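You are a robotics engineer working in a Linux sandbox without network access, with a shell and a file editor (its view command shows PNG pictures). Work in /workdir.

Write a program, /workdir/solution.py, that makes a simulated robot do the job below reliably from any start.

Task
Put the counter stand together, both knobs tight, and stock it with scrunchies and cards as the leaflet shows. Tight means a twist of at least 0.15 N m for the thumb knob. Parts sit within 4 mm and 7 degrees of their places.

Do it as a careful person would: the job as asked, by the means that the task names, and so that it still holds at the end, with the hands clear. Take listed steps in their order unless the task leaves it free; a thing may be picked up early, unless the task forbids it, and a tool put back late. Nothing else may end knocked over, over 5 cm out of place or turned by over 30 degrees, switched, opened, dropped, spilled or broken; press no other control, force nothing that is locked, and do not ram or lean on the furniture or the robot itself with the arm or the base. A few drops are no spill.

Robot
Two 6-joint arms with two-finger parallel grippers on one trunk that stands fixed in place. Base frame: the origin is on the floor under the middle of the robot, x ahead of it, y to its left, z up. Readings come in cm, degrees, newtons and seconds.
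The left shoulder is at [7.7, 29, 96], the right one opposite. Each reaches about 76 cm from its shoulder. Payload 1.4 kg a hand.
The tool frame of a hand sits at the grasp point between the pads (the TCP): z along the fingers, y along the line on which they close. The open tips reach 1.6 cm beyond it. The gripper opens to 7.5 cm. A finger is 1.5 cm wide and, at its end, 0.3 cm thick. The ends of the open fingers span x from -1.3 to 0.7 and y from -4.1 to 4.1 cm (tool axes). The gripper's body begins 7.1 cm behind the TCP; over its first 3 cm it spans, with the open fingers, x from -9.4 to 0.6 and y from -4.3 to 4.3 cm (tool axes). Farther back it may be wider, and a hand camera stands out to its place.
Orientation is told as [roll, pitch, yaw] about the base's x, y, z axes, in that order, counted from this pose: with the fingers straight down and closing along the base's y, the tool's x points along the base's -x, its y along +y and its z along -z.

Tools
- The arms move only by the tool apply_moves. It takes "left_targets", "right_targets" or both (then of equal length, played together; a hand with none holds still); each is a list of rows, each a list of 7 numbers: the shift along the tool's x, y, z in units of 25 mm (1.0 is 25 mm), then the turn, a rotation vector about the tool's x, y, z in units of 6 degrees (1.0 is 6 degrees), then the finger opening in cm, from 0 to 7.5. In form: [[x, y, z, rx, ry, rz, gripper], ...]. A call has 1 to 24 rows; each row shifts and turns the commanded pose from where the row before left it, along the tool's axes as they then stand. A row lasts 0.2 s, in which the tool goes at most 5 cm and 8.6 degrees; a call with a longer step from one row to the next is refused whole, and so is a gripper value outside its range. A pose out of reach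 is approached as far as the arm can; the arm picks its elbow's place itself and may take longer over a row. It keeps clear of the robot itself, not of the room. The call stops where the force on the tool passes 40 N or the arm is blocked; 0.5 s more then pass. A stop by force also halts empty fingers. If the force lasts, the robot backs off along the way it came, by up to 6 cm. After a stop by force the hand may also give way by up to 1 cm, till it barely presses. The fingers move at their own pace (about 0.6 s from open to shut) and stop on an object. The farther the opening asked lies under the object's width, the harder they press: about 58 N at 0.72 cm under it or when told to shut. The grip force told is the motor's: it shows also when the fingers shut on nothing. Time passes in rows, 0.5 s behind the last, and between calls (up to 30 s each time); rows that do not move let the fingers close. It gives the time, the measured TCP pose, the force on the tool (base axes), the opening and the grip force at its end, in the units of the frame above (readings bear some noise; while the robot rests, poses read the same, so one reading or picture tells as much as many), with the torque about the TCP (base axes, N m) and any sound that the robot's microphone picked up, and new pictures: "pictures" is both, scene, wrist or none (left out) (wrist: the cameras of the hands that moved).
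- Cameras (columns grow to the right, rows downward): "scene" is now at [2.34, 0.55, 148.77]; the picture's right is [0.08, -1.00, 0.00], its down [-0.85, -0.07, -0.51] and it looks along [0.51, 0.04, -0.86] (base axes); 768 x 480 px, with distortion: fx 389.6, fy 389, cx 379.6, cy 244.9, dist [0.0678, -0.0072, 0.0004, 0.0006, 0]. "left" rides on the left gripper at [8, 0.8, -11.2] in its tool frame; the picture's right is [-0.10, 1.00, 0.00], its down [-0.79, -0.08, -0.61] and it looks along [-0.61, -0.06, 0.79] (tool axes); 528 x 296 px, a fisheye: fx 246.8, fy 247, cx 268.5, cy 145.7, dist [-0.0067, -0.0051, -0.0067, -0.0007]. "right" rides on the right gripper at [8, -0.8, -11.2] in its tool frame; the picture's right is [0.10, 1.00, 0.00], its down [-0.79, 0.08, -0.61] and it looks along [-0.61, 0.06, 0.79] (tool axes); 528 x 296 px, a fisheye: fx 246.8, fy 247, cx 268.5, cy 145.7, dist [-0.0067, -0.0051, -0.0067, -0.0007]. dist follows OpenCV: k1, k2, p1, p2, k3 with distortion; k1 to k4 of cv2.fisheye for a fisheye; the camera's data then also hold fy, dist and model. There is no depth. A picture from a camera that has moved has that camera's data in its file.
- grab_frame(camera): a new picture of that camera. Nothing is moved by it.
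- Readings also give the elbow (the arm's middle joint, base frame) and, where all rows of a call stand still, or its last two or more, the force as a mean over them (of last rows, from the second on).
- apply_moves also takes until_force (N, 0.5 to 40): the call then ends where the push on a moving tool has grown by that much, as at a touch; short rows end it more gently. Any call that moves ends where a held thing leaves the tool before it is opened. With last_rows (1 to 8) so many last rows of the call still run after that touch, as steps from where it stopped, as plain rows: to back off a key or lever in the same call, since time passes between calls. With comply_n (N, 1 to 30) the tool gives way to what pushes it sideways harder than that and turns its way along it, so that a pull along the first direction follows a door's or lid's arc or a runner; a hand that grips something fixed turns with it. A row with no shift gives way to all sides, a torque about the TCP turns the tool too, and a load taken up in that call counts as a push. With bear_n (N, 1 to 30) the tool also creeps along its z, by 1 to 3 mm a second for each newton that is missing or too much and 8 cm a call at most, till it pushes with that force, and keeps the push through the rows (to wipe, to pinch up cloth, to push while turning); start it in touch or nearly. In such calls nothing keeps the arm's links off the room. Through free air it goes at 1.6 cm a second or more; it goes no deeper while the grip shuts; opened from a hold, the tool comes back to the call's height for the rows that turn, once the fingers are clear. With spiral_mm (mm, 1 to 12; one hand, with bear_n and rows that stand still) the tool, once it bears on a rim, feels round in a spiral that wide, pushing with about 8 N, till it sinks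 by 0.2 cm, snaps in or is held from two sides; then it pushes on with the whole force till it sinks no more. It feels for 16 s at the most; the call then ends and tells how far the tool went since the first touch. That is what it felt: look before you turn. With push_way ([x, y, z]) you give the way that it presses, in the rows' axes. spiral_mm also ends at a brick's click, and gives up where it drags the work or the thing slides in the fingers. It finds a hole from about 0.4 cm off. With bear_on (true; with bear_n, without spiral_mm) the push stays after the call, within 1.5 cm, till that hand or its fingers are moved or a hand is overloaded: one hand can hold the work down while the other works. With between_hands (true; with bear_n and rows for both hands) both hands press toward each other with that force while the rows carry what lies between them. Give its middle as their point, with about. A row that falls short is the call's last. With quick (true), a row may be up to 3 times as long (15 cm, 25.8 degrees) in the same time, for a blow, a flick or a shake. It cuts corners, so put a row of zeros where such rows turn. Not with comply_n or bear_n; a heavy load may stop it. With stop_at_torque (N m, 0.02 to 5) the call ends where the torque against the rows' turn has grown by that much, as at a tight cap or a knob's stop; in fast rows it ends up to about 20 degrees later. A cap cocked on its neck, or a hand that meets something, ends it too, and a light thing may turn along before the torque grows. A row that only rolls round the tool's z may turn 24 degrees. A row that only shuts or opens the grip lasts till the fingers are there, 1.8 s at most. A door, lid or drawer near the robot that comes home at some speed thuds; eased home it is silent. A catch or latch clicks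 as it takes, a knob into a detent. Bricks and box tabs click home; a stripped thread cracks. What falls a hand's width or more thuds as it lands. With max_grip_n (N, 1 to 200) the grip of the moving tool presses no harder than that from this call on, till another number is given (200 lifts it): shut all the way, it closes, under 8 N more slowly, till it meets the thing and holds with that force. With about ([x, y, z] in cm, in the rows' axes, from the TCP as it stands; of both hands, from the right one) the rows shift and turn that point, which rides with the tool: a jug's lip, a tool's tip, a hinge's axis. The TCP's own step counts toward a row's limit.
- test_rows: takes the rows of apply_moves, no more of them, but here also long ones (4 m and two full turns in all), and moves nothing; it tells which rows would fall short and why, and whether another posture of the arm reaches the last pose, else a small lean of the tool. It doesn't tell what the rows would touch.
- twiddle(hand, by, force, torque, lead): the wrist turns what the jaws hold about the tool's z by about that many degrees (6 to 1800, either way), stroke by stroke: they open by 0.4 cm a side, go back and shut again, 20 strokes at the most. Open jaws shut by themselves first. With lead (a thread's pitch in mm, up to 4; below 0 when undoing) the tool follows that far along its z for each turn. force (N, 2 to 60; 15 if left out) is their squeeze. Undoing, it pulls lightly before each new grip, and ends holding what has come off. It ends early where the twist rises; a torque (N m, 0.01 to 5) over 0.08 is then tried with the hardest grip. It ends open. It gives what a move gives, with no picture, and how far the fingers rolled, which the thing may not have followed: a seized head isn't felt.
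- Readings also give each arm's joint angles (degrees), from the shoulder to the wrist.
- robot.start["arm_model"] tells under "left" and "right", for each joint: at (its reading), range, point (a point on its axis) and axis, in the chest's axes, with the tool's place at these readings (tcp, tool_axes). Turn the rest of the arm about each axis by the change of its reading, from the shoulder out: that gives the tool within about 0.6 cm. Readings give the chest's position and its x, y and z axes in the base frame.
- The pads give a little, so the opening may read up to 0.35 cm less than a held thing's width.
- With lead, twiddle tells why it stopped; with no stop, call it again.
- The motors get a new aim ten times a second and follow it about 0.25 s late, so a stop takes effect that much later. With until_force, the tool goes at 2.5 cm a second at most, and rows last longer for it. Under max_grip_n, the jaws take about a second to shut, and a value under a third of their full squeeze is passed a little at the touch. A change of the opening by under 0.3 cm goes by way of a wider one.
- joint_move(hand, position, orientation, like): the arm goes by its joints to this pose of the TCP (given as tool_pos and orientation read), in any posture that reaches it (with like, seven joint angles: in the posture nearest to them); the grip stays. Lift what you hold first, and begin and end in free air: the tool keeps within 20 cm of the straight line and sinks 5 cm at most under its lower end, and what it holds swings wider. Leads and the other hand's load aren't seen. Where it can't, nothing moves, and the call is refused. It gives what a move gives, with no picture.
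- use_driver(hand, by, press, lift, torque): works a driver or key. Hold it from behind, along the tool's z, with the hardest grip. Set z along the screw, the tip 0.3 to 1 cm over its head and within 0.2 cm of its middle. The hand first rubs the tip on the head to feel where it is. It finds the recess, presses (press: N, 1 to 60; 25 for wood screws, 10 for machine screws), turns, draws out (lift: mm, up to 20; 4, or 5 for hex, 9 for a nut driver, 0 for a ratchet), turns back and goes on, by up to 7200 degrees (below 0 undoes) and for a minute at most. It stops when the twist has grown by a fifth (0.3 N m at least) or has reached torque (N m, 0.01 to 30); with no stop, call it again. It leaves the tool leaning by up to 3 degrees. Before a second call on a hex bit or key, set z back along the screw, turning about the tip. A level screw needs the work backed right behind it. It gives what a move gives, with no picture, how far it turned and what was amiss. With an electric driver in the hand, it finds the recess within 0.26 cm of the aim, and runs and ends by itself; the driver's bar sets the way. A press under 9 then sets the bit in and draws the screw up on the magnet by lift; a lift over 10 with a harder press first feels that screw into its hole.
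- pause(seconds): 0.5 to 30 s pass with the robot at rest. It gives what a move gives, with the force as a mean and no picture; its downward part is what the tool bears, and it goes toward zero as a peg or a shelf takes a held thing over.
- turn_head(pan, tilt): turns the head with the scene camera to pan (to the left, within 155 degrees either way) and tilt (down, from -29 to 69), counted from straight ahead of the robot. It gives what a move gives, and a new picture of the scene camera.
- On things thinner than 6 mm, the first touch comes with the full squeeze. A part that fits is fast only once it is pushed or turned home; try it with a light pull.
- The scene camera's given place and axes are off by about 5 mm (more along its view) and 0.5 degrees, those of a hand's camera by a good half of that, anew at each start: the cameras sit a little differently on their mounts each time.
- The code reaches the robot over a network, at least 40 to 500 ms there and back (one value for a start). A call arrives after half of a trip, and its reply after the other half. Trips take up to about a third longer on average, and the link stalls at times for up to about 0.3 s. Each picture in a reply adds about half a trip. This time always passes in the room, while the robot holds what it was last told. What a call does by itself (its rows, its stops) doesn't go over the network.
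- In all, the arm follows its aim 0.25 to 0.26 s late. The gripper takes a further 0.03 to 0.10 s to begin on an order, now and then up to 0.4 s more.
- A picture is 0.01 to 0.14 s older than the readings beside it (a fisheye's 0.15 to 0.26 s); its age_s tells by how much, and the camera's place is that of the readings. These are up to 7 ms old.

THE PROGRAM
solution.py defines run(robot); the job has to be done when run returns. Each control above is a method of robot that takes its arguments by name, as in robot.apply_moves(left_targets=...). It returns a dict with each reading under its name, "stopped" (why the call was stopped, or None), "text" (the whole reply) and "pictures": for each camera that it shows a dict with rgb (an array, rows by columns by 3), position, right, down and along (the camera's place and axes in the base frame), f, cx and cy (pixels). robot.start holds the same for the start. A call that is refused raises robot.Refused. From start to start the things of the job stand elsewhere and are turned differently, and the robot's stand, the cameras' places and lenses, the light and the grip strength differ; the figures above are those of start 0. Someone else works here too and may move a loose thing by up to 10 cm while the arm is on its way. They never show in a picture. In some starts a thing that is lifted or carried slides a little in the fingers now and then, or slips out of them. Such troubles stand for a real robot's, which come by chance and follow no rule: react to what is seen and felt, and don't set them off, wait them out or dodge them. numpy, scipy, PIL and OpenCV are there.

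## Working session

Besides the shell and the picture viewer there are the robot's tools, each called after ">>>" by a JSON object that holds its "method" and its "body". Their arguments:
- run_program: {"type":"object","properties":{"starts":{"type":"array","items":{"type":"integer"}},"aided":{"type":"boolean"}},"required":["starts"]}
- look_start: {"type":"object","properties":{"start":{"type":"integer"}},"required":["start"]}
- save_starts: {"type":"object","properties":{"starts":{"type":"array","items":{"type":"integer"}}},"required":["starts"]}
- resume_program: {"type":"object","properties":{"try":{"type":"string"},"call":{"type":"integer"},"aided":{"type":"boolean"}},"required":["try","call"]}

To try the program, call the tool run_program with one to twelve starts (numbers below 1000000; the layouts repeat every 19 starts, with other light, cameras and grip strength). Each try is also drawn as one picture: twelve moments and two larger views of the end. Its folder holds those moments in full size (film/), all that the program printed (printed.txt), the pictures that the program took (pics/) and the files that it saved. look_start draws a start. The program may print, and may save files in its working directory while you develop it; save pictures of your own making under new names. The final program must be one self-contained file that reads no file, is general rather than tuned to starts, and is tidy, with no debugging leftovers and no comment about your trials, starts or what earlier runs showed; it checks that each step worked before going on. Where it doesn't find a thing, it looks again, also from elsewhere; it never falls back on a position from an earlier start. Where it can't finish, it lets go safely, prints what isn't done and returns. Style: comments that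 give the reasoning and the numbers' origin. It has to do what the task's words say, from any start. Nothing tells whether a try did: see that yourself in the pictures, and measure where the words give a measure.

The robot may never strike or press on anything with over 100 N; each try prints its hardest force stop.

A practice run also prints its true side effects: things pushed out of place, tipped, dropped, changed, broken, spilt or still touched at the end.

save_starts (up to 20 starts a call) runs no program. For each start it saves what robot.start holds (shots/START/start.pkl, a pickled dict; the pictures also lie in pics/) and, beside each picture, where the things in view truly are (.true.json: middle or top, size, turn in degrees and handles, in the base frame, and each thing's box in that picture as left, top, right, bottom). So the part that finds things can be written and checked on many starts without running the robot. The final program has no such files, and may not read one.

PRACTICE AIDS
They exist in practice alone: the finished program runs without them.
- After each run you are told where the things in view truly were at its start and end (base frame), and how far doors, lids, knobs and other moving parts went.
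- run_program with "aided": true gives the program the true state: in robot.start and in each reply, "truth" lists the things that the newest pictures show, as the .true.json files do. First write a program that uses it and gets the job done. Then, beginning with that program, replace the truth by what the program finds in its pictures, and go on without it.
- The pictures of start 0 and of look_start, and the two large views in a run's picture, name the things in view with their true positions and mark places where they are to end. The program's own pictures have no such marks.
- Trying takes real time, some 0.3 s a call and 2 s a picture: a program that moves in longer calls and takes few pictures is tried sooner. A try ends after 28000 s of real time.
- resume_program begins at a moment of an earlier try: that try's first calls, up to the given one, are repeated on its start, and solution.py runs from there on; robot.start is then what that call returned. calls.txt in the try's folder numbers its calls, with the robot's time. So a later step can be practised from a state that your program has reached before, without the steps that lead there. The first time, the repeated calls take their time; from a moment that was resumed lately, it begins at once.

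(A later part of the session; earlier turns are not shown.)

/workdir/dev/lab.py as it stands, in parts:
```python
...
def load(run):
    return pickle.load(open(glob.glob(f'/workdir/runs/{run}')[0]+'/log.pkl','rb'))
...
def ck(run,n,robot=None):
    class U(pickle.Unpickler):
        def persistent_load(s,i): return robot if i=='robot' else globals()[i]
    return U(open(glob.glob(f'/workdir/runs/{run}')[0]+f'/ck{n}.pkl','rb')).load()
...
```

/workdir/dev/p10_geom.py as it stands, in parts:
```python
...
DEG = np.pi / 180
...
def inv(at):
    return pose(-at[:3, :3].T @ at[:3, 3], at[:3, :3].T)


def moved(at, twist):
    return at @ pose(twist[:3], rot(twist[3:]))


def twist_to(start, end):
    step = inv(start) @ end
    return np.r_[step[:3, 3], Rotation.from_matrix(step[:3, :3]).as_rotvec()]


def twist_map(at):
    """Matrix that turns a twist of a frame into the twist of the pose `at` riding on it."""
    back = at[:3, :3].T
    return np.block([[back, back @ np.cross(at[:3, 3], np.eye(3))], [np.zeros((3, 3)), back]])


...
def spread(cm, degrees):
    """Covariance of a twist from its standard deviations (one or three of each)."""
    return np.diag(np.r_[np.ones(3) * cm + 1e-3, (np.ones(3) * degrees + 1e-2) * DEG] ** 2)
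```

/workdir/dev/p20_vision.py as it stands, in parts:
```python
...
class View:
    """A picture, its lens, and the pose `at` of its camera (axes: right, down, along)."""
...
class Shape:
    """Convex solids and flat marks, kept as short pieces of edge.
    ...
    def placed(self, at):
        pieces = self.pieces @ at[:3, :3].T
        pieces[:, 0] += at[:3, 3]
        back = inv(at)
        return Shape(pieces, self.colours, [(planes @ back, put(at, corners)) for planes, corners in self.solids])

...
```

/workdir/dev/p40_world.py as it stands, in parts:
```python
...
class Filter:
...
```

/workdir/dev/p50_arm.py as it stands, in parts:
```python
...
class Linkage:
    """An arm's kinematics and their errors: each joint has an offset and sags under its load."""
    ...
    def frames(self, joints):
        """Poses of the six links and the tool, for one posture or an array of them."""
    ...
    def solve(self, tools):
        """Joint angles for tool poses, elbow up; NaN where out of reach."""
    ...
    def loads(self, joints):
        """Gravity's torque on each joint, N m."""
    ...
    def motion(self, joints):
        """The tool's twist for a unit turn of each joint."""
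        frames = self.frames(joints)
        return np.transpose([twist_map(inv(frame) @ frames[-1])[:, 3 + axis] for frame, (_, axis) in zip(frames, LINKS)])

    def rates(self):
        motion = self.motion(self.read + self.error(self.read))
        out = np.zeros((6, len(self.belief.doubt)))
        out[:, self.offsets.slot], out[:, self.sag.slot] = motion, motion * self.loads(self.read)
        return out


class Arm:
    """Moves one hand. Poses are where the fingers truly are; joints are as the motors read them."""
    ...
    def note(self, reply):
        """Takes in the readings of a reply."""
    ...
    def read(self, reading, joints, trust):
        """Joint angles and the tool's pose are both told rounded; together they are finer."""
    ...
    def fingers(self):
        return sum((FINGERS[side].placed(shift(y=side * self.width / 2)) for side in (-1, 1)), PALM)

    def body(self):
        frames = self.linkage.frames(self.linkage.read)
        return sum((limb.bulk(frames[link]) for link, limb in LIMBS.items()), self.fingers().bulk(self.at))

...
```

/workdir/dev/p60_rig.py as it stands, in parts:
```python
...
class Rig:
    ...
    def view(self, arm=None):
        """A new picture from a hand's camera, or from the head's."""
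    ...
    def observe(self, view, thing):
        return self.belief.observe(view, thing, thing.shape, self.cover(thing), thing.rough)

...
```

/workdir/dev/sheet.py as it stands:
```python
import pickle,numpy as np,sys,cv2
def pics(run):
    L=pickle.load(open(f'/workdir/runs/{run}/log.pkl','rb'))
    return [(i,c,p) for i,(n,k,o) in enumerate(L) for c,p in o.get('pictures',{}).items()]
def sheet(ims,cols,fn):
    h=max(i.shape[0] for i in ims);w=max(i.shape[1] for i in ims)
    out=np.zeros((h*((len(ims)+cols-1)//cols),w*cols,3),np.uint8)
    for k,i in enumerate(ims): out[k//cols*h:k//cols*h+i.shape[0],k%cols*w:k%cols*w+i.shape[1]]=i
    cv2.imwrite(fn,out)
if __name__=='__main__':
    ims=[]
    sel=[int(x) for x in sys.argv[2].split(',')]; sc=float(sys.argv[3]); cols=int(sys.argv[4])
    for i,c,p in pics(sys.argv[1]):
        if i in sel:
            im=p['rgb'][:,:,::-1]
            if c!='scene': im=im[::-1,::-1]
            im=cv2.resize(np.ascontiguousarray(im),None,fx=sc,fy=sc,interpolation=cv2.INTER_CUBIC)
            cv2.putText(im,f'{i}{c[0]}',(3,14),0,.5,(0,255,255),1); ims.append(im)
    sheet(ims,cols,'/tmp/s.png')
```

```bash
cd /workdir/dev; cat build.py tail_dev.py lab.py show.py e4.py e6.py e2.py
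```

```text
#!/usr/bin/env python3
"""build.py final | dev [exp.py [run n]]"""
import sys,glob,base64,zlib
src=''.join(open(f).read().rstrip('\n')+'\n\n\n' for f in sorted(glob.glob('/workdir/dev/p[0-9][0-9]_*.py'))).rstrip('\n')+'\n'
a=sys.argv[1:]
if a[0]!='final':
    src+=open('/workdir/dev/tail_dev.py').read()
    if len(a)>1: src+=open('/workdir/dev/'+a[1]).read()
    if len(a)>2:
        d=glob.glob(f'/workdir/runs/{a[2]}')[0]
        src+=f"\nRESUME_N={a[3]}\nRESUME={base64.b64encode(zlib.compress(open(f'{d}/ck{a[3]}.pkl','rb').read()))!r}\n"
compile(src,'solution.py','exec')
open('/workdir/solution.py','w').write(src); print(len(src.split('\n')),'lines')

# ================= DEV HARNESS (not part of the final file)
import pickle, io, time, traceback, os, sys
np.set_printoptions(precision=2, suppress=True, linewidth=200)
DEV = dict(log=[], obs=[], n=0, t=0.0, out=[], truth={}, dir='.')
def _slim(o):
    o = dict(o)
    if 'pictures' in o: o['pictures'] = {c: {k: v for k, v in p.items() if k != 'rgb'} for c, p in o['pictures'].items()}
    return o
def dbg(*a):
    s = f"[{DEV['n']} {DEV['t']:.0f}s] " + ' '.join(str(round(float(x), 2) if isinstance(x, (float, np.floating)) else x) for x in a)
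    if DEV['dir']:
        with open('debug.txt', 'a') as f: f.write(s + '\n')
    else: print(s)
class Rec:
    def __init__(s, robot):
        s.r = robot; s.Refused = robot.Refused; s.start = robot.start; DEV['log'].append((DEV['n'], 'start', {}, _slim(robot.start)))
        DEV['truth'] = robot.start.get('truth')
    def __getattr__(s, n):
        def f(**k):
            try: o = getattr(s.r, n)(**k)
            except s.Refused as e:
                DEV['log'].append((DEV['n'], n, k, str(e))); dbg('REFUSED', n, str(e)[:300]); raise
            DEV['n'] += 1; DEV['t'] = o.get('t', DEV['t'])
            DEV['log'].append((DEV['n'], n, k, _slim(o)))
            if 'truth' in o: DEV['truth'] = o['truth']
            extra = [l for l in o['text'].split('\n') if not l.startswith(('t:', 'left_', 'right_', 'chest', 'head pan', 'left joints', 'right joints')) and l.strip()]
            if extra and n not in ('grab_frame', 'turn_head'): dbg('  >', n, ' | '.join(extra)[:600])
            return o
        return f
class _P(pickle.Pickler):
    def persistent_id(s, o):
        if isinstance(o, Rec): return 'robot'
        if isinstance(o, type) and o.__module__ == Rig.__module__ and globals().get(o.__name__) is o: return o.__name__
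def checkpoint(rig, label=''):
    if DEV['dir']:
        with open(f"ck{DEV['n']}.pkl", 'wb') as f: _P(f).dump(rig)
    dbg('CHECKPOINT', label)
def restore(fn, robot):
    class U(pickle.Unpickler):
        def persistent_load(s, i): return robot if i == 'robot' else globals()[i]
    return U(open(fn, 'rb') if isinstance(fn, str) else io.BytesIO(fn)).load()
_obs = Filter.observe
def _observe(self, view, node, shape, cover, *a, **k):
    g = inv(view.camera.at) @ node.at
    fit = _obs(self, view, node, shape, cover, *a, **k)
    px = lambda at: Outline(view, shape, at, fit.cover).pixels.astype(np.float32)
    DEV['obs'].append(dict(n=view.n, cam=view.cam, name=str(node) if isinstance(node, Thing) else 'fingers', guess=px(view.at @ g),
                           fit=px(view.at @ g @ inv(fit.guess) @ fit.at), match=fit.match, due=fit.due, surprise=fit.surprise, good=fit.good,
                           at=node.at, view=view.at, away=twist_to(fit.guess, fit.at)))
    return fit
Filter.observe = _observe
_vi = View.__init__
def _vinit(self, picture):
    _vi(self, picture); self.n = DEV['n']
    self.cam = ([c for c, p in DEV['log'][-1][3].get('pictures', {}).items() if list(p['position']) == list(picture['position'])] + ['?'])[0] if DEV['log'] else '?'
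View.__init__ = _vinit
_run = globals().get('run')
def run(robot):
    t0 = time.process_time()
    DEV['n'] = globals().get('RESUME_N', 0)
    r = Rec(robot)
    try:
        if 'RESUME' in globals():
            import base64, zlib
            experiment(restore(zlib.decompress(base64.b64decode(RESUME)), r))
        elif 'experiment' in globals(): experiment((globals().get('Job') or Rig)(r))
        else: _run(r)
    except Exception:
        dbg(traceback.format_exc()); print(traceback.format_exc()[-500:])
    finally:
        dbg('cpu', time.process_time() - t0)
        if DEV['dir']: pickle.dump((DEV['log'], DEV['obs']), open('log.pkl', 'wb'))
def rel(thing,goal):
    t=twist_to(goal,thing.at); return np.r_[t[:3],t[3:]/DEG]
def tr(name):
    return [(t['centre'],t['foot_top_z'],t['yaw']) for t in DEV['truth'] or [] if name in t['name']]
import sys,pickle,glob,json,time
sys.path.insert(0,'/workdir/dev')
from sheet import sheet
for f in sorted(glob.glob('/workdir/dev/p[0-9][0-9]_*.py')): exec(compile(open(f).read(),f,'exec'))
np.set_printoptions(precision=2,suppress=True,linewidth=200)
def draw(view,items,sc=1.0,label='',crop=None):
    im=cv2.resize(view.rgb[:,:,::-1].astype(np.uint8),None,fx=sc,fy=sc,interpolation=cv2.INTER_CUBIC)
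    for shape,at,col in items:
        o=Outline(view,shape,at,Shape())
        for p in o.pixels:
            x,y=np.rint((p+.5)*sc-.5).astype(int); im[y:y+1+(sc>2),x:x+1+(sc>2)]=col
    if crop is not None:
        (x,y),w,h=crop; im=cv2.getRectSubPix(im,(int(w*sc),int(h*sc)),(float(x*sc),float(y*sc)))
    if view.fisheye: im=im[::-1,::-1]
    im=np.ascontiguousarray(im); cv2.putText(im,label,(3,14),0,.5,(0,255,255),1)
    return im
def true_pose(t):
    n=t['name'];c=np.array(t['centre'])
    if 'upright' in n: return pose(c)@turn(EZ,t['yaw']+180)@turn(EY,90)@shift(z=-8.6)
    return shift(c[0],c[1],t['foot_top_z'][0])@turn(EZ,t['yaw']+90)
def rect(v,T,xs,ys,ppc,label=''):
    """picture of the plane z=0 of frame T; x to the right, y up; grid ticks each cm"""
    X,Y=np.meshgrid(np.arange(xs[0],xs[1],1/ppc),np.arange(ys[1],ys[0],-1/ppc))
    im=cv2.remap(v.rgb,v.project(put(T,np.dstack([X,Y,0*X]))).astype(np.float32),None,cv2.INTER_CUBIC).clip(0,255).astype(np.uint8)[:,:,::-1].copy()
    for x in range(int(np.ceil(xs[0])),int(xs[1])+1):
        for y in range(int(np.ceil(ys[0])),int(ys[1])+1):
            cv2.circle(im,(int(round((x-xs[0])*ppc)),int(round((ys[1]-y)*ppc))),2 if x%5==0 and y%5==0 else 1,(0,0,255) if x==0 or y==0 else (255,0,0),-1)
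    cv2.putText(im,label,(3,14),0,.5,(0,255,255),1)
    return im
def load(run):
    return pickle.load(open(glob.glob(f'/workdir/runs/{run}')[0]+'/log.pkl','rb'))
def reading(o,h):
    return pose(o[h+'_tool_pos'],Rotation.from_euler('xyz',o[h+'_orientation'],degrees=True).as_matrix())@tool_axes(0)
def track(L,h):
    """yields n, commanded poses of the call, reading"""
    aim=None
    for n,name,k,o in L:
        if not isinstance(o,dict): continue
        if name=='joint_move' and k['hand']==h:
            aim=pose(k['position'],Rotation.from_euler('xyz',k['orientation'],degrees=True).as_matrix())@tool_axes(0); yield n,[aim],reading(o,h),o
        elif name=='apply_moves' and h+'_targets' in k and aim is not None:
            A=[]
            for r in k[h+'_targets']:
                aim=moved(aim,np.r_[np.array(r[:3])*2.5,np.array(r[3:6])*6*DEG]); A.append(aim)
            yield n,A,reading(o,h),o
class Fake:
    Refused=Exception
def ck(run,n,robot=None):
    class U(pickle.Unpickler):
        def persistent_load(s,i): return robot if i=='robot' else globals()[i]
    return U(open(glob.glob(f'/workdir/runs/{run}')[0]+f'/ck{n}.pkl','rb')).load()
def pic(run,n,cam=None):
    d=glob.glob(f'/workdir/runs/{run}')[0]; L=load(run)[0]
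    o=[e[3] for e in L if e[0]==n and isinstance(e[3],dict)][0]; cam=cam or list(o['pictures'])[0]
    nums=sorted({int(f.split('/')[-1].split('_')[0]) for f in glob.glob(d+'/pics/*.png')})
    ent=[e[0] for e in L if isinstance(e[3],dict) and e[3].get('pictures')]
    fn=dict(zip(ent[::-1],nums[::-1]))[n]
    return {**o['pictures'][cam],'rgb':cv2.imread(f'{d}/pics/{fn:03d}_{cam}.png')[:,:,::-1]}
def explain(view,shape,at,cover,sc=4,w=140,h=70,label=''):
    o=Outline(view,shape,at,cover); e=o.edges(2.5); off,tr=e[:2]
    im=cv2.resize(view.rgb[:,:,::-1].astype(np.uint8),None,fx=sc,fy=sc,interpolation=cv2.INTER_CUBIC)
    for i,(p,n,a,t) in enumerate(zip(o.pixels,o.normals,off,tr)):
        P=lambda p: tuple(np.rint((p+.5)*sc-.5).astype(int))
        if t>.15: cv2.line(im,P(p),P(p+a*n),(0,255,255),1)
        cv2.circle(im,P(p),1,(255,0,0) if t>.15 and abs(a)<1.3 else (0,200,0) if len(e)>2 and e[2][i]>.5 else (0,0,255),-1)
    c=(o.pixels.min(0)+o.pixels.max(0))/2
    im=cv2.getRectSubPix(im,(int(w*sc),int(h*sc)),(float(c[0]*sc),float(c[1]*sc)))
    im=np.ascontiguousarray(im[::-1,::-1] if view.fisheye else im); cv2.putText(im,label,(3,14),0,.5,(0,255,255),1)
    return im
#!/usr/bin/env python3
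"""show.py run a-b[,c] [scale] [cols] [name filter -> crop round it] [cropw]"""
import sys,pickle,glob,cv2,numpy as np,os
sys.path.insert(0,'/workdir/dev')
from sheet import sheet
def frames(run,sel,sc=1.0,name=None,cw=160):
    d=glob.glob(f'/workdir/runs/{run}')[0]
    log,obs=pickle.load(open(d+'/log.pkl','rb'))
    files=sorted(glob.glob(d+'/pics/*.png'),key=lambda f:int(os.path.basename(f).split('_')[0]))
    nums=sorted({int(os.path.basename(f).split('_')[0]) for f in files})
    ent=[(n,o) for n,_,k,o in log if isinstance(o,dict) and o.get('pictures')]
    ims=[]
    for (n,o),fn in list(zip(ent[::-1],nums[::-1]))[::-1]:
        if n not in sel: continue
        for c in o['pictures']:
            im=cv2.imread(f'{d}/pics/{fn:03d}_{c}.png'); my=[b for b in obs if b['n']==n and b['cam']==c]
            im=cv2.resize(im,None,fx=sc,fy=sc,interpolation=cv2.INTER_CUBIC if sc>=1 else cv2.INTER_AREA)
            for b in my if not os.environ.get('RAW') else []:
                for key,col in ((('guess',(0,255,255)),) if os.environ.get('GUESS') else ())+(('fit',(255,0,0) if b['good'] else (0,0,255)),):
                    for p in b[key]:
                        x,y=np.rint((p+.5)*sc-.5).astype(int); im[y:y+1+(sc>1.4),x:x+1+(sc>1.4)]=col
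            lab=f'{n}{c[0]}'
            if name:
                m=[b for b in my if name in b['name'] and len(b['fit'])]
                if not m: continue
                x,y=(m[-1]['fit'].min(0)+m[-1]['fit'].max(0))/2
                im=cv2.getRectSubPix(im,(int(cw*sc),int(cw*.75*sc)),(float(x*sc),float(y*sc))); lab+=f" m{m[-1]['match']:.2f} d{m[-1]['due']:.0f} s{m[-1]['surprise']:.0f}"
            elif c=='scene' and not os.environ.get('FULL'): im=cv2.getRectSubPix(im,(int(528*sc),int(296*sc)),(384*sc,225*sc))
            if c!='scene': im=im[::-1,::-1]
            im=np.ascontiguousarray(im); cv2.putText(im,lab,(3,14),0,.5,(0,255,255),1); ims.append(im)
    return ims
if __name__=='__main__':
    a=sys.argv[1:]+[None]*6; sel=set()
    for s in a[1].split(','):
        s=[int(x) for x in s.split('-')]; sel|=set(range(s[0],s[-1]+1))
    ims=[]
    for d in sorted(glob.glob('/workdir/runs/'+a[0])):
        for im in frames(os.path.basename(d),sel,float(a[2] or 1),a[4],int(a[5] or 160)):
            cv2.putText(im,d.split('start')[1],(3,30),0,.45,(0,255,255),1); ims.append(im)
    sheet(ims,int(a[3] or 3),'/tmp/s.png'); print(len(ims))
def experiment(rig):
    P=rig.plinth; arm=rig.left; thing=arm.load; K=arm.linkage
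    sq=thing.kind=='upright'
    hole=min((P.at@shift(x,y*s,PLINTH_TOP) for x,y in (SQUARE_SOCKET,ROUND_SOCKET) for s in (1,-1)),key=lambda h:norm(h[:3,3]-thing.at[:3,3]))
    mouth=inv(P.at)@min((hole@s for s in rig.spins(thing)),key=lambda h:norm(twist_to(h,thing.at)[3:]))
    foot=lambda: thing.local[:3,3]
    for off in ((0,0),(.2,0),(-.2,0),(0,.2),(0,-.2),(-.2,.3),(0,-.35)):
        arm.line(shift(z=2.5+min(0,-rel(thing,P.at@mouth)[2]))@arm.at,.6)
        d=unit((1,-1,0)) if sq else EX; side=np.cross(EZ,d); r=1.13 if sq else .8; th=14
        def at(lean,inset,up,sway=0): return P.at@mouth@shift(*off)@pose(d*(r-inset)+up*EZ)@turn(side,lean)@turn(d,sway)@pose(-d*r)@inv(thing.local)
        W=lambda f: (P.at@mouth)[:3,:3]@f
        arm.line(at(th,.45,.8)); thing.loosen(rig.in_hand(thing,.1,1.5)); P.loosen(P.sliding(P.at,.2,.5))
        rig.look([arm,rig.right],P,thing)
        arm.home_in(at(th,.45,.3),about=foot(),tries=2)
        arm.line(at(th,.45,-.5),.2); dbg(off,'down',rel(thing,P.at@mouth))
        arm.press([at(th,.45*(1-i/7),-.25) for i in range(8)],[W(2.0*d*min(1,i/4)-3.5*EZ+side*1.0*(0,0,1,-1,1,-1,.5,0)[i]) for i in range(8)],foot()); dbg('   slid',rel(thing,P.at@mouth))
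        arm.press([at(th-(th+2)*i/11,0,-.3,1.5*np.sin(i*np.pi/2)) for i in range(12)],W(1.5*d-4.5*EZ),foot()); dbg('   upright',rel(thing,P.at@mouth))
        for k in range(2):
            z=rel(thing,P.at@mouth)[2]
            arm.press([at(2*np.cos(i*np.pi/3)*(i<11),0,z-.5,2*np.sin(i*np.pi/3)*(i<11)) for i in range(12)],W(-5*EZ),foot()); dbg('   wiggle',rel(thing,P.at@mouth),tr('plinth'))
            if rel(thing,P.at@mouth)[2]<-1.6: break
        arm.press([arm.at]*3,0*EZ)
def experiment(rig):
    for arm in rig.arms: rig.park(arm)
    rig.survey(rig.turn_head(0, 55))
    for arm in rig.arms: rig.view(arm)
    checkpoint(rig)
    rng=np.random.default_rng(int(rig.plinth.at[0,3]*1000))
    rig.room+=box(None,(20,90),(-70,70),(70,84))
    for arm in rig.arms:
        n=0
        while n<26:
            t=pose(rig.plinth.centre+(rng.uniform(-15,0),rng.uniform(-10,15)*arm.sign,0))@tool_axes(rng.uniform(-100,40)*arm.sign,rng.uniform(-15,65),rng.normal()*25)@shift(9,0,-rng.uniform(12,28))
            q=arm.joints_for(t[None])
            if arm.leeway(q)[0]>4 and arm.clearance(q,rig.obstacles(arm),7.5)[0]>3:
                try: arm.travel(t)
                except Trouble as e: dbg(e); continue
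                rig.view(arm); n+=1
        rig.park(arm); rig.view(arm)
def rel(thing,goal):
    t=twist_to(goal,thing.at); return np.r_[t[:3],t[3:]/DEG]
def tr(name):
    return [(t['centre'],t['foot_top_z'],t['yaw']) for t in DEV['truth'] or [] if name in t['name']]
def experiment(rig):
    for arm in rig.arms: rig.park(arm)
    rig.survey(rig.turn_head(0, 55))
    for arm in rig.arms: rig.calibrate(arm); rig.park(arm)
    rig.survey(rig.view())
    checkpoint(rig)
    P=rig.plinth
    for kind,(x,y) in (('post',ROUND_SOCKET),('upright',SQUARE_SOCKET)):
      for side in (1,-1):
        place=shift(x,y*side,PLINTH_TOP-SOCKET_DEPTH)
        (cost,arm,grip,s0,s1),thing=min(((rig.plan(t,P.at@place),t) for t in rig.all(kind,'loose')),key=lambda o:o[0][0])
        dbg(kind,side,cost,arm.side,grip.cost,grip.at[:3,2:].T.ravel())
        if cost==np.inf: continue
        rig.pick(arm,thing,grip,s0); dbg('width',arm.width)
        goal=lambda h: P.at@place@s1@shift(z=SOCKET_DEPTH+h)
        arm.travel(goal(1.5)@inv(thing.local))
        eyes=[arm]+rig.watch(arm,[goal(.3)[:3,3],goal(2)[:3,3]])
        thing.loosen(rig.in_hand(thing,.2,3))
        for h in (.5,.3):
            rig.look(eyes,P,thing); dbg('seen',rel(thing,goal(0)))
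            arm.home_in(goal(h)@inv(thing.local),within=.08,about=thing.local[:3,3])
        rig.look(eyes,P,thing); dbg('seen',rel(thing,goal(0)),tr(kind))
        checkpoint(rig,'above')
        arm.send([arm.aim]*5,bear_n=12,spiral_mm=4,push_way=(arm.at[:3,:3].T@-EZ).tolist())
        dbg('read',rel(thing,goal(0)),arm.force); thing.loosen(rig.in_hand(thing,.2,3))
        rig.look(eyes,P,thing); dbg('seen',rel(thing,goal(0)),tr(kind))
        rig.release(arm,grip.opening,P)
        rig.look(eyes,P,thing); dbg('END',rel(thing,goal(0)),tr(kind))
        checkpoint(rig,'done')
```

```bash
cd /workdir; ls runs/013_start0; ls runs/013_start0/pics | head -10; ls shots | head -30; ls shots/0 shots/0/pics; cat dev/t_survey.py dev/ba.py
```

```text
calls.txt
ck7.pkl
debug.txt
film
film.png
log.pkl
pics
printed.txt
solution.py
000_left.json
000_left.png
000_right.json
000_right.png
000_scene.json
000_scene.png
006_scene.json
006_scene.png
007_left.json
007_left.png
0
1
10
11
12
13
14
15
16
17
18
2
3
4
5
6
7
8
9
shots/0:
pics
start.pkl

shots/0/pics:
000_left.json
000_left.png
000_left.true.json
000_right.json
000_right.png
000_right.true.json
000_scene.json
000_scene.png
000_scene.true.json
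exec(open('/workdir/dev/lab.py').read())
class Fake:
    Refused=Exception
    def __init__(s,start,pics): s.start=start; s.p=pics
    def grab_frame(s,camera): return {'pictures':s.p}
    def turn_head(s,**k): return {'pictures':s.p}
ims=[]
for run in ('003_start5','003_start8','003_start13','004_start2','004_start4','004_start18'):
    L=pickle.load(open(f'/workdir/runs/{run}/log.pkl','rb')); t0=time.time()
    r=Rig(Fake(L[3][2],{**L[0][2]['pictures'],**L[3][2]['pictures']}))
    v=r.turn_head(0,0); r.survey(v)
    print(run,round(time.time()-t0,1),r.table.ravel(),[str(t) for t in r.things if t.state=='lost'])
    rk=r.rack.at
    print('  ',' '.join(f"{t.kind[:3]}{min((np.array(u['centre'])-t.centre for u in L[0][2]['truth']),key=norm).round(1)[:2]}" for t in r.things if t.state!='lost' and t.kind!='knob'))
    ims.append(draw(v,[(t.shape,t.at,(255,0,0)) for t in r.things if t.state!='lost']+[(solid('any',r.leaflet.corners()),np.eye(4),(0,0,255))],1.5,crop=((384,215),520,280)))
sheet(ims,2,'/tmp/s.png')
exec(open('/workdir/dev/lab.py').read())
from scipy.spatial import cKDTree
def bundle(views,objs,G,make,iters=6,fixed=()):
    """views: list of (View, run); objs: list of [run,kind,pose,dof list]"""
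    names=[k for k in G if k not in fixed]; nv,no=len(views),len(objs); n=6*nv+6*no+len(names)
    for it in range(iters):
        S=make(G); tree={k:cKDTree(s.pieces[:,0]) for k,s in S.items()}
        dS={k:np.zeros((len(s.pieces),3,len(names))) for k,s in S.items()}
        for j,nm in enumerate(names):
            for k,s in make({**G,nm:G[nm]+1e-5}).items():
                d,i=cKDTree(s.pieces[:,0]).query(S[k].pieces[:,0]); dS[k][:,:,j]=(s.pieces[i,0]-S[k].pieces[:,0])*1e5*(d<1e-3)[:,None]
        H=np.eye(n)*3; b=np.zeros(n); res={}
        for vi,(v,run) in enumerate(views):
            for oi,(r,k,T,dof) in enumerate(objs):
                if r!=run: continue
                cover=sum([S[o[1]].placed(o[2]) for j,o in enumerate(objs) if o[0]==run and j!=oi],Shape())
                o=Outline(v,S[k],T,cover)
                if len(o.pixels)<3: continue
                off,tr=o.edges(4 if it<2 else 2.5); w=o.weights*tr/(1+(off/(2 if it<2 else .6))**2)
                rate=np.einsum('nk,nki->ni',o.normals,o.flow); J=np.zeros((len(off),n))
                J[:,6*vi:6*vi+6]=-rate@twist_map(inv(v.at)@T)
                J[:,6*nv+6*oi+np.array(dof,int)]=rate[:,dof]
                J[:,6*nv+6*no:]=np.einsum('nk,nkj->nj',rate[:,:3],dS[k][tree[k].query(o.points)[1]])
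                H+=(J.T*w)@J; b+=J.T@(w*off); res.setdefault(k,[]).extend(off[tr>.2])
        C=np.linalg.inv(H); x=C@b
        for vi,(v,run) in enumerate(views): v.at=moved(v.at,x[6*vi:6*vi+6])
        for oi,o in enumerate(objs): o[2]=moved(o[2],x[6*nv+6*oi:][:6])
        for j,nm in enumerate(names): G[nm]+=x[6*nv+6*no+j]
    print({k:round(float(np.median(np.abs(r))),2) for k,r in res.items()})
    print(' '.join(f'{nm}={G[nm]:.3f}({np.sqrt(C[6*nv+6*no+j,6*nv+6*no+j])*1000:.0f})' for j,nm in enumerate(names)))
    return C
if __name__=='__main__':
  D=pickle.load(open('/tmp/D.pkl','rb'))
  for GAMMA in (1.0,2.2):
    g=dict(G);S=make(g);views=[];objs=[];keep=[]
    for st in (5,8,13):
        ds=[d for d in D if d['st']==st]; sv=View(pickle.load(open(f'/workdir/runs/003_start{st}/log.pkl','rb'))[3][2]['pictures']['scene'])
        for t in ds[0]['truth']:
            k=t['name'].split()[-1]; T=true_pose(t)
            if k=='rail': T=T@shift(x=2.7)
            if 'header' in t['name']: k='rack'; T=T@shift(x=-8.5,z=-.6)
            if k in S: objs.append([st,k,T,{'plinth':[5],'upright':[1,2,3],'post':[]}.get(k,[0,1,5])])
        W=sum([S[o[1]].placed(o[2]) for o in objs if o[0]==st and o[1]!='rack'],Shape())
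        f=Fit([sv],W.placed(inv(sv.at)),sv.at,spread(.6,.5)); print('scene err',twist_to(f.at,sv.at)*[1,1,1,57,57,57]); sv.at=sv.at@inv(f.at)@sv.at
        for o in objs:
            if o[0]==st and o[1]=='rack': o[2]=Fit([sv],S['rack'],o[2],spread((1,1,0),(0,0,2))).at
        n,lab,stt,cen=cv2.connectedComponentsWithStats((sv.colour('pink')>.5).astype(np.uint8))
        for i in range(1,n):
            p=sv.on_level(cen[i],75)
            if 40<stt[i,4]<200 and p[1]<0 and abs(stt[i,2]-stt[i,3])<4: objs.append([st,'knob',shift(p[0],p[1],74),[0,1]])
        views.append((sv,st)); keep.append(None); last=None
        for d in ds:
            if d['match']<.5 or (st,d['i']) in ((13,11),(13,12),(13,13)): continue
            v=View(d['o']['pictures'][d['h']]); v.hidden|=d['mask']
            if last is not None and norm(v.at[:3,3]-last)<1: continue
            last=v.at[:3,3]; v.at=d['at']
            W=sum([S[o[1]].placed(o[2]) for o in objs if o[0]==st],Shape()); tool=v.at@shift(z=13.7)
            f=Fit([v],W.placed(inv(tool)),tool,spread(.5,1)); v.at=tool@inv(f.at)@v.at
            views.append((v,st)); keep.append(d)
    C=bundle(views,objs,g,make,7)
    out=[]
    for i,((v,st),d) in enumerate(zip(views,keep)):
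        if d: out.append({**d,'at':v.at,'cov':C[6*i:6*i+6,6*i:6*i+6]})
    pickle.dump((out,objs,g),open(f'/workdir/dev/ba{GAMMA}.pkl','wb'))
```

View /workdir/start0/pics/000_scene.png

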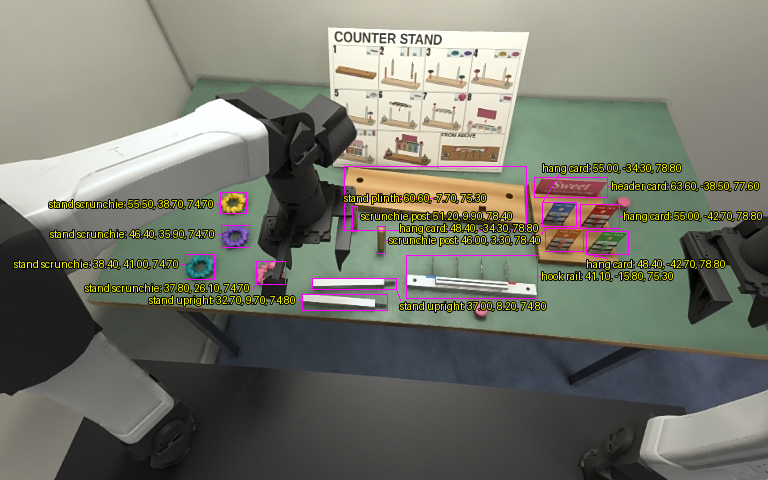

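```bash
cd /workdir/dev; cat > t_cal.py <<'EOF'
exec(open('/workdir/dev/lab.py').read())
from multiprocessing import Pool
def pics(run):
    d=f'/workdir/runs/{run}'; L=load(run)[0]
    nums=sorted({int(f.split('/')[-1].split('_')[0]) for f in glob.glob(d+'/pics/*.png')})
    ent=[e[0] for e in L if isinstance(e[3],dict) and e[3].get('pictures')]
    fn=dict(zip(ent[::-1],nums[::-1]))
    for n,name,k,o in L:
        if isinstance(o,dict):
            if o.get('pictures'): o={**o,'pictures':{c:{**p,'rgb':cv2.imread(f'{d}/pics/{fn[n]:03d}_{c}.png')[:,:,::-1]} for c,p in o['pictures'].items()}}
            yield n,name,k,o
def one(st):
    run=f'013_start{st}'; n0=int(glob.glob(f'/workdir/runs/{run}/ck*.pkl')[0].split('ck')[-1][:-4]); rig=ck(run,n0); out=[]
    Arm.PLAY=spread(.3,.9)
    for a in rig.arms:
        rig.belief.doubt[a.linkage.offsets.slot,a.linkage.offsets.slot]*=2
    last={}
    for n,name,k,o in pics(run):
        if n<n0-1: continue
        prev={a.side:a.linkage.read.copy() for a in rig.arms}
        for a in rig.arms: a.note(o)
        if name=='apply_moves':
            for a in rig.arms:
                if a.side+'_targets' in k:
                    T=a.reading
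                    for r in k[a.side+'_targets'][::-1][:3]: T=T@inv(moved(np.eye(4),np.r_[np.array(r[:3])*2.5,np.array(r[3:6])*6*DEG]))
                    last[a.side]=a.linkage.read-a.linkage.solve(T)
        if name!='grab_frame' or k['camera']=='scene': continue
        arm=getattr(rig,k['camera']); rig.picture=lambda c: View(o['pictures'][c])
        v=rig.view(arm)
        ff=rig.belief.observe(v,arm.tool,arm.fingers(),Shape())
        big=[t for t in rig.things if t.kind in('plinth','rack','rail','upright','scrunchie','card') and t.state=='loose']
        W=sum([t.shape.placed(inv(rig.plinth.at)@t.at) for t in big],Shape())
        f=rig.belief.observe(v,rig.plinth,W,rig.left.body()+rig.right.body(),.15)
        fits=[rig.observe(v,t) for t in big if t.kind in('plinth','rack','rail','upright')]
        R=arm.camera.rates()-twist_map(inv(rig.plinth.at)@v.at)@rig.plinth.rates()
        out.append(dict(st=st,n=n,side=arm.side,q=arm.linkage.read.copy(),cam=inv(rig.plinth.at)@v.at,cov=R@rig.belief.doubt@R.T,plinth=rig.plinth.at,bracket=arm.bracket,
            mount=arm.camera.local,ok=[(round(x.match,2),round(x.due)) for x in fits],all=(f.match,f.surprise),good=fits[0].good,way=last.get(arm.side,np.zeros(6))))
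    return out
if __name__=='__main__':
    with Pool(2) as p: D=sum(p.map(one,(0,7,12,14,15,16,17)),[])
    pickle.dump(D,open('cal13.pkl','wb'))
    for st in (0,7,12,14,15,16,17):
        for s in('left','right'): print(st,s[0],' '.join(f"{d['ok'][0][0]*10:.0f}" for d in D if d['st']==st and d['side']==s))
EOF
time OMP_NUM_THREADS=1 python3 t_cal.py
```

```text
0 l 8 10 10 9 10 2 10 10 8 9 8 9 10 10 10 9 10 10 10 10 10 10 9 10 9 9 8 8
0 r 10 10 9 10 10 9 10 10 10 10 10 10 10 10 10 9 10 10 10 10 10 9 10 10 9 10 8 9
7 l 9 8 8 8 9 9 8 9 9 8 8 8 8 9 9 9 8 9 8 8 9 9 8 9 8 9 8 9
7 r 7 9 8 8 8 8 9 9 8 8 9 8 8 9 8 8 8 8 9 8 9 8 8 8 8 8 9 8
12 l 8 9 9 8 8 9 8 8 7 7 8 8 8 9 8 7 8 8 9 5 8 8 8 8 8 8 8 9
12 r 8 9 9 9 9 9 8 9 8 9 9 9 10 7 9 10 9 9 8 8 9 7 8 8 9 9 9 8
14 l 9 8 8 9 8 8 8 8 8 9 9 9 8 9 8 9 8 9 9 8 8 8 9 8 8 8 9 9
14 r 9 8 7 8 9 9 8 10 8 8 9 9 5 8 8 9 9 8 8 8 9 8 9 8 8 10 8 9
15 l 9 8 8 8 8 9 8 8 8 9 8 9 7 8 8 8 9 8 8 9 8 8 8 9 9 8 8 9
15 r 8 7 9 9 9 8 9 8 8 8 9 9 9 9 9 8 9 9 8 9 9 9 9 9 8 8 9 8
16 l 8 9 9 8 9 7 8 9 9 9 9 9 8 8 9 8 9 9 8 9 9 8 9 9 9 8 9 8
16 r 8 9 9 9 9 8 9 8 9 9 9 8 8 9 9 10 9 10 9 9 8 9 9 9 8 9 9 9
17 l 9 9 9 8 8 10 10 10 8 8 9 9 9 9 8 8 9 9 9 9 9 8 9 9 9 8 8 9
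17 r 8 9 9 8 8 8 9 8 9 9 9 10 9 8 8 9 8 8 9 8 9 9 9 9 8 8 9 8
real	0m54.188s
user	1m33.922s
sys	0m0.391s
```

```bash
cd /workdir/dev; cat > t_cal2.py <<'EOF'
exec(open('/workdir/dev/lab.py').read())
from scipy.optimize import least_squares
D=[d for d in pickle.load(open('cal13.pkl','rb')) if d['good'] and d['ok'][0][0]>.65 and d['ok'][0][1]>60]
F={'sag':lambda K,d:K.loads(d['q']),'back':lambda K,d:np.sign(np.nan_to_num(d['way'])),'gain':lambda K,d:d['q'],'loadsign':lambda K,d:np.tanh(K.loads(d['q'])/.03),
   'sin':lambda K,d:np.sin(d['q']),'cos':lambda K,d:np.cos(d['q'])-1,'sin2':lambda K,d:np.sin(2*d['q']),'cos2':lambda K,d:np.cos(2*d['q'])-1}
def fit(ds,terms,geo=False,base=False):
    K=Linkage(Filter(),1 if ds[0]['side']=='left' else -1); P=ds[-1]['plinth']; B=ds[0]['bracket']
    X=np.array([[np.ones(6)]+[F[t](K,d) for t in terms] for d in ds]); Q=np.array([d['q'] for d in ds])
    meas=np.array([P@d['cam']@inv(B) for d in ds]); M=twist_map(inv(B))
    Wt=np.array([np.linalg.inv(np.linalg.cholesky(M@d['cov']@M.T+spread(.05,.12))) for d in ds])
    nt=X.shape[1]; n=6*nt+12+(36 if geo else 0)
    sd=np.r_[np.full(6*nt,3*DEG),[.5]*3,[1*DEG]*3,[1]*3,[(1 if base else .01)*DEG]*2,DEG,([.2]*3+[1*DEG]*3)*(6 if geo else 0)]
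    x=np.zeros(n)
    for it in range(5):
        fr=K.frames(Q+(X*x[:6*nt].reshape(nt,6)).sum(1)); Bs=K.base@moved(np.eye(4),x[6*nt+6:6*nt+12])@inv(K.base); Mo=moved(np.eye(4),x[6*nt:6*nt+6])
        R=[];J=[]
        for i in range(len(ds)):
            T=Bs@fr[-1][i]@Mo; mo=twist_map(Mo)@K.motion(Q[i]+(X[i]*x[:6*nt].reshape(nt,6)).sum(0))
            j=[mo*X[i,k] for k in range(nt)]+[np.eye(6),twist_map(inv(K.base)@T)]
            r=twist_to(T,meas[i])
            if geo:
                g=np.hstack([twist_map(inv(fr[k][i])@fr[-1][i]@Mo) for k in range(6)]); j.append(g); r=r-g@x[-36:]
            R.append(r);J.append(np.hstack(j))
        R=np.array(R);J=np.array(J); wr=np.einsum('nij,nj->ni',Wt,R); w=1/np.sqrt(1+(wr**2).sum(1)/(40 if it>1 else 1e5))
        A=np.vstack([((Wt@J)*w[:,None,None]).reshape(-1,n),np.diag(1/sd)]); x=x+np.linalg.lstsq(A,np.r_[(wr*w[:,None]).ravel(),-x/sd],rcond=None)[0]
    return x,R,(wr**2).sum(1)
G=[[d for d in D if d['st']==st and d['side']==s] for st in (0,7,12,14,15,16,17) for s in('left','right')]
if __name__=='__main__':
  for terms,geo,base in (([],0,0),(['sag'],0,0),(['sag'],0,1),(['sag'],1,1),(['sag','back'],0,0),(['sag','gain'],0,0),(['sag','loadsign'],0,0),(['sag','sin','cos'],0,0),(['sag','sin2','cos2'],0,0),(['sag','gain','back','loadsign'],0,1)):
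    o=[fit(g,terms,geo,base) for g in G]; R=np.vstack([a[1] for a in o])
    print(terms,geo,base,'mad',np.median(abs(R),0)*1.48*[10,10,10,57.3,57.3,57.3],'chi',np.array([np.median(a[2]) for a in o]).round(0))
    if terms in (['sag'],['sag','gain','back','loadsign']) and not geo:
        X=np.array([a[0] for a in o])
        for k,t in enumerate(['off']+terms): print('   ',t,X[:,6*k:6*k+6].mean(0)/DEG,X[:,6*k:6*k+6].std(0)/DEG)
        k=6*len(terms)+6; s=np.array([1,1,1,57.3,57.3,57.3]*2); print('    mount,base',X[:,k:k+12].mean(0)*s,X[:,k:k+12].std(0)*s)
EOF
time python3 t_cal2.py
```

```text
[] 0 0 mad [0.87 1.12 0.96 0.18 0.18 0.18] chi [12.  6.  6.  6.  5. 11.  6.  6.  9.  9.  7.  5.  5.  6.]
['sag'] 0 0 mad [0.74 1.03 0.76 0.17 0.14 0.18] chi [12.  5.  5.  5.  3.  8.  5.  5.  8.  5.  6.  4.  3.  6.]
    off [-0.13 -0.45 -0.25  0.78 -0.29 -0.06] [0.67 0.4  1.06 2.97 1.52 1.67]
    sag [-0.    0.04  0.06  0.44 -0.06  0.69] [0.   0.02 0.16 0.18 0.46 1.19]
    mount,base [-0.02  0.15 -0.08 -0.05 -0.26 -0.05  0.08  0.06 -0.16  0.   -0.01 -0.01] [0.32 0.18 0.36 0.25 0.14 0.18 0.4  0.23 0.39 0.01 0.   0.07]
['sag'] 0 1 mad [0.62 0.87 0.67 0.1  0.1  0.17] chi [8. 3. 4. 5. 3. 5. 2. 3. 5. 3. 3. 3. 2. 4.]
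    off [-0.13  0.06  0.06  0.62 -0.3  -0.06] [0.67 0.38 0.82 2.95 1.47 1.58]
    sag [-0.    0.04  0.04  0.45  0.79  0.21] [0.   0.02 0.13 0.17 0.41 0.99]
    mount,base [-0.04  0.15  0.02 -0.07 -0.1  -0.05  0.07  0.06 -0.14  0.04 -0.87 -0.01] [0.32 0.18 0.32 0.17 0.14 0.17 0.38 0.21 0.37 0.2  0.34 0.07]
['sag'] 1 1 mad [0.53 0.77 0.6  0.1  0.09 0.13] chi [7. 3. 3. 4. 3. 3. 1. 2. 5. 3. 2. 2. 1. 3.]
['sag', 'back'] 0 0 mad [0.57 0.6  0.68 0.16 0.14 0.1 ] chi [10.  2.  2.  3.  2.  9.  3.  3.  3.  3.  4.  3.  2.  2.]
['sag', 'gain'] 0 0 mad [0.71 0.99 0.76 0.16 0.14 0.17] chi [11.  5.  5.  5.  3.  8.  4.  5.  7.  4.  6.  4.  3.  5.]
['sag', 'loadsign'] 0 0 mad [0.74 1.   0.75 0.17 0.14 0.18] chi [12.  4.  5.  6.  3.  8.  4.  5.  7.  5.  6.  4.  3.  6.]
['sag', 'sin', 'cos'] 0 0 mad [0.74 0.93 0.72 0.16 0.14 0.16] chi [10.  5.  5.  5.  3.  7.  4.  4.  8.  4.  5.  4.  3.  5.]
['sag', 'sin2', 'cos2'] 0 0 mad [0.72 0.94 0.72 0.16 0.15 0.15] chi [13.  5.  5.  6.  3.  8.  4.  4.  6.  4.  5.  4.  3.  5.]
['sag', 'gain', 'back', 'loadsign'] 0 1 mad [0.38 0.44 0.5  0.08 0.08 0.05] chi [5. 2. 1. 2. 1. 3. 1. 1. 1. 1. 1. 1. 1. 1.]
    off [-0.1   0.21  0.05  0.09 -0.31 -0.04] [0.68 0.29 0.58 1.66 1.48 1.6 ]
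    sag [ 0.    0.04 -0.01  0.4   0.49  0.  ] [0.   0.1  0.2  0.24 0.77 0.01]
    gain [-0.02  0.04  0.08  0.12 -0.05 -0.03] [0.07 0.65 0.28 0.35 0.5  0.03]
    back [-0.16 -0.05 -0.01 -0.04 -0.05 -0.03] [0.01 0.03 0.02 0.05 0.02 0.02]
    loadsign [ 0.    0.21  0.05  0.41  0.04 -0.01] [0.   0.29 0.58 1.6  0.03 0.15]
    mount,base [-0.01  0.15 -0.06 -0.08 -0.13 -0.05  0.02  0.06 -0.14  0.05 -0.88 -0.01] [0.31 0.17 0.3  0.16 0.15 0.17 0.37 0.22 0.34 0.16 0.3  0.08]
real	0m9.433s
user	0m10.868s
sys	0m0.074s
```

```bash
cd /workdir/dev; cat > t_cal3.py <<'EOF'
from t_cal2 import *
for g in G:
    x,R,c=fit(g,['sag','back'],0,1); print(g[0]['st'],g[0]['side'][0],(x[:6]/DEG).round(1),(x[7:11]/DEG),x[-6:]*[1,1,1,57.3,57.3,57.3],(g[-1]['plinth'][:2,2]*57.3),round(np.median(c),1))
print([e[3]['chest axes'] for e in load('013_start7')[0][:1]])
EOF
python3 t_cal3.py
```

```text
0 l [-0.2  0.8  2.2 -5.9 -0.7 -0.6] [-0.01 -0.35 -0.37  0.72] [-0.77  0.13  0.49  0.27 -0.71 -0.02] [ 0.18 -0.17] 5.0
0 r [-1.4 -0.2  0.5  1.9 -0.9 -2.4] [0.04 0.01 0.32 1.06] [ 0.73  0.34 -0.42  0.12 -0.79 -0.15] [ 0.24 -0.19] 1.6
7 l [-0.2  0.6  0.  -0.4 -0.3  1.2] [0.03 0.   0.33 0.63] [-0.07 -0.03  0.14  0.06 -0.75 -0.02] [-0.04 -0.1 ] 0.8
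7 r [-1.   0.3 -1.4  6.1  0.3  3.3] [0.03 0.21 0.27 0.84] [ 0.65 -0.47 -0.29  0.45 -0.08 -0.11] [-0.06 -0.09] 1.7
12 l [-0.1  0.2  0.2  0.7  0.5  0.1] [0.04 0.07 0.67 0.77] [-0.22 -0.07 -0.08 -0.01 -0.92 -0.01] [-0.05 -0.09] 1.1
12 r [-0.   0.3 -0.4  5.3 -2.1 -2.9] [ 0.05 -0.02  0.61  0.89] [ 0.09  0.22 -0.95  0.06 -1.19 -0.  ] [-0.03 -0.04] 3.2
14 l [-0.   0.8 -0.8 -0.6  0.1  0.4] [0.04 0.19 0.22 0.45] [-0.12  0.03  0.12 -0.07 -1.13 -0.01] [ 0.05 -0.05] 0.8
14 r [-0.8  0.5 -0.4  0.5  2.9 -1.9] [0.04 0.01 0.24 0.56] [ 0.04 -0.13 -0.4  -0.07 -1.01 -0.09] [ 0.08 -0.08] 0.8
15 l [-0.3  1.  -0.1  2.6  1.9 -0.3] [ 0.03 -0.03  0.64  0.99] [ 0.26  0.01 -0.13 -0.17 -1.35 -0.03] [-0.01 -0.04] 1.3
15 r [ 0.5  0.1  0.6  2.7 -2.4  0.1] [ 0.04 -0.14  0.45  0.51] [ 0.01  0.2  -0.36 -0.13 -0.7   0.06] [ 0.03 -0.05] 1.0
16 l [ 0.5  0.4 -0.2  1.1 -1.9  1.2] [0.04 0.09 0.26 0.8 ] [ 0.24  0.33 -0.19 -0.03 -1.06  0.05] [-0.02 -0.04] 0.9
16 r [ 1.5  0.2  0.6 -2.8 -2.   0.9] [ 0.05 -0.12  0.33  0.74] [-0.21 -0.08 -0.1   0.18 -0.92  0.16] [-0.01 -0.06] 0.9
17 l [ 0.2  0.   0.3 -0.9 -0.3  1.3] [0.06 0.02 0.56 0.62] [ 0.03  0.02 -0.01 -0.03 -0.96  0.02] [-0.09 -0.03] 0.8
17 r [-0.3  0.4 -0.2 -0.5  0.6 -0.8] [0.04 0.02 0.29 0.85] [-0.15  0.1  -0.29  0.11 -0.86 -0.03] [-0.06 -0.07] 0.7
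[[[1.0, -0.0004, 0.0], [0.0004, 1.0, 0.0], [0.0, 0.0, 1.0]]]
```

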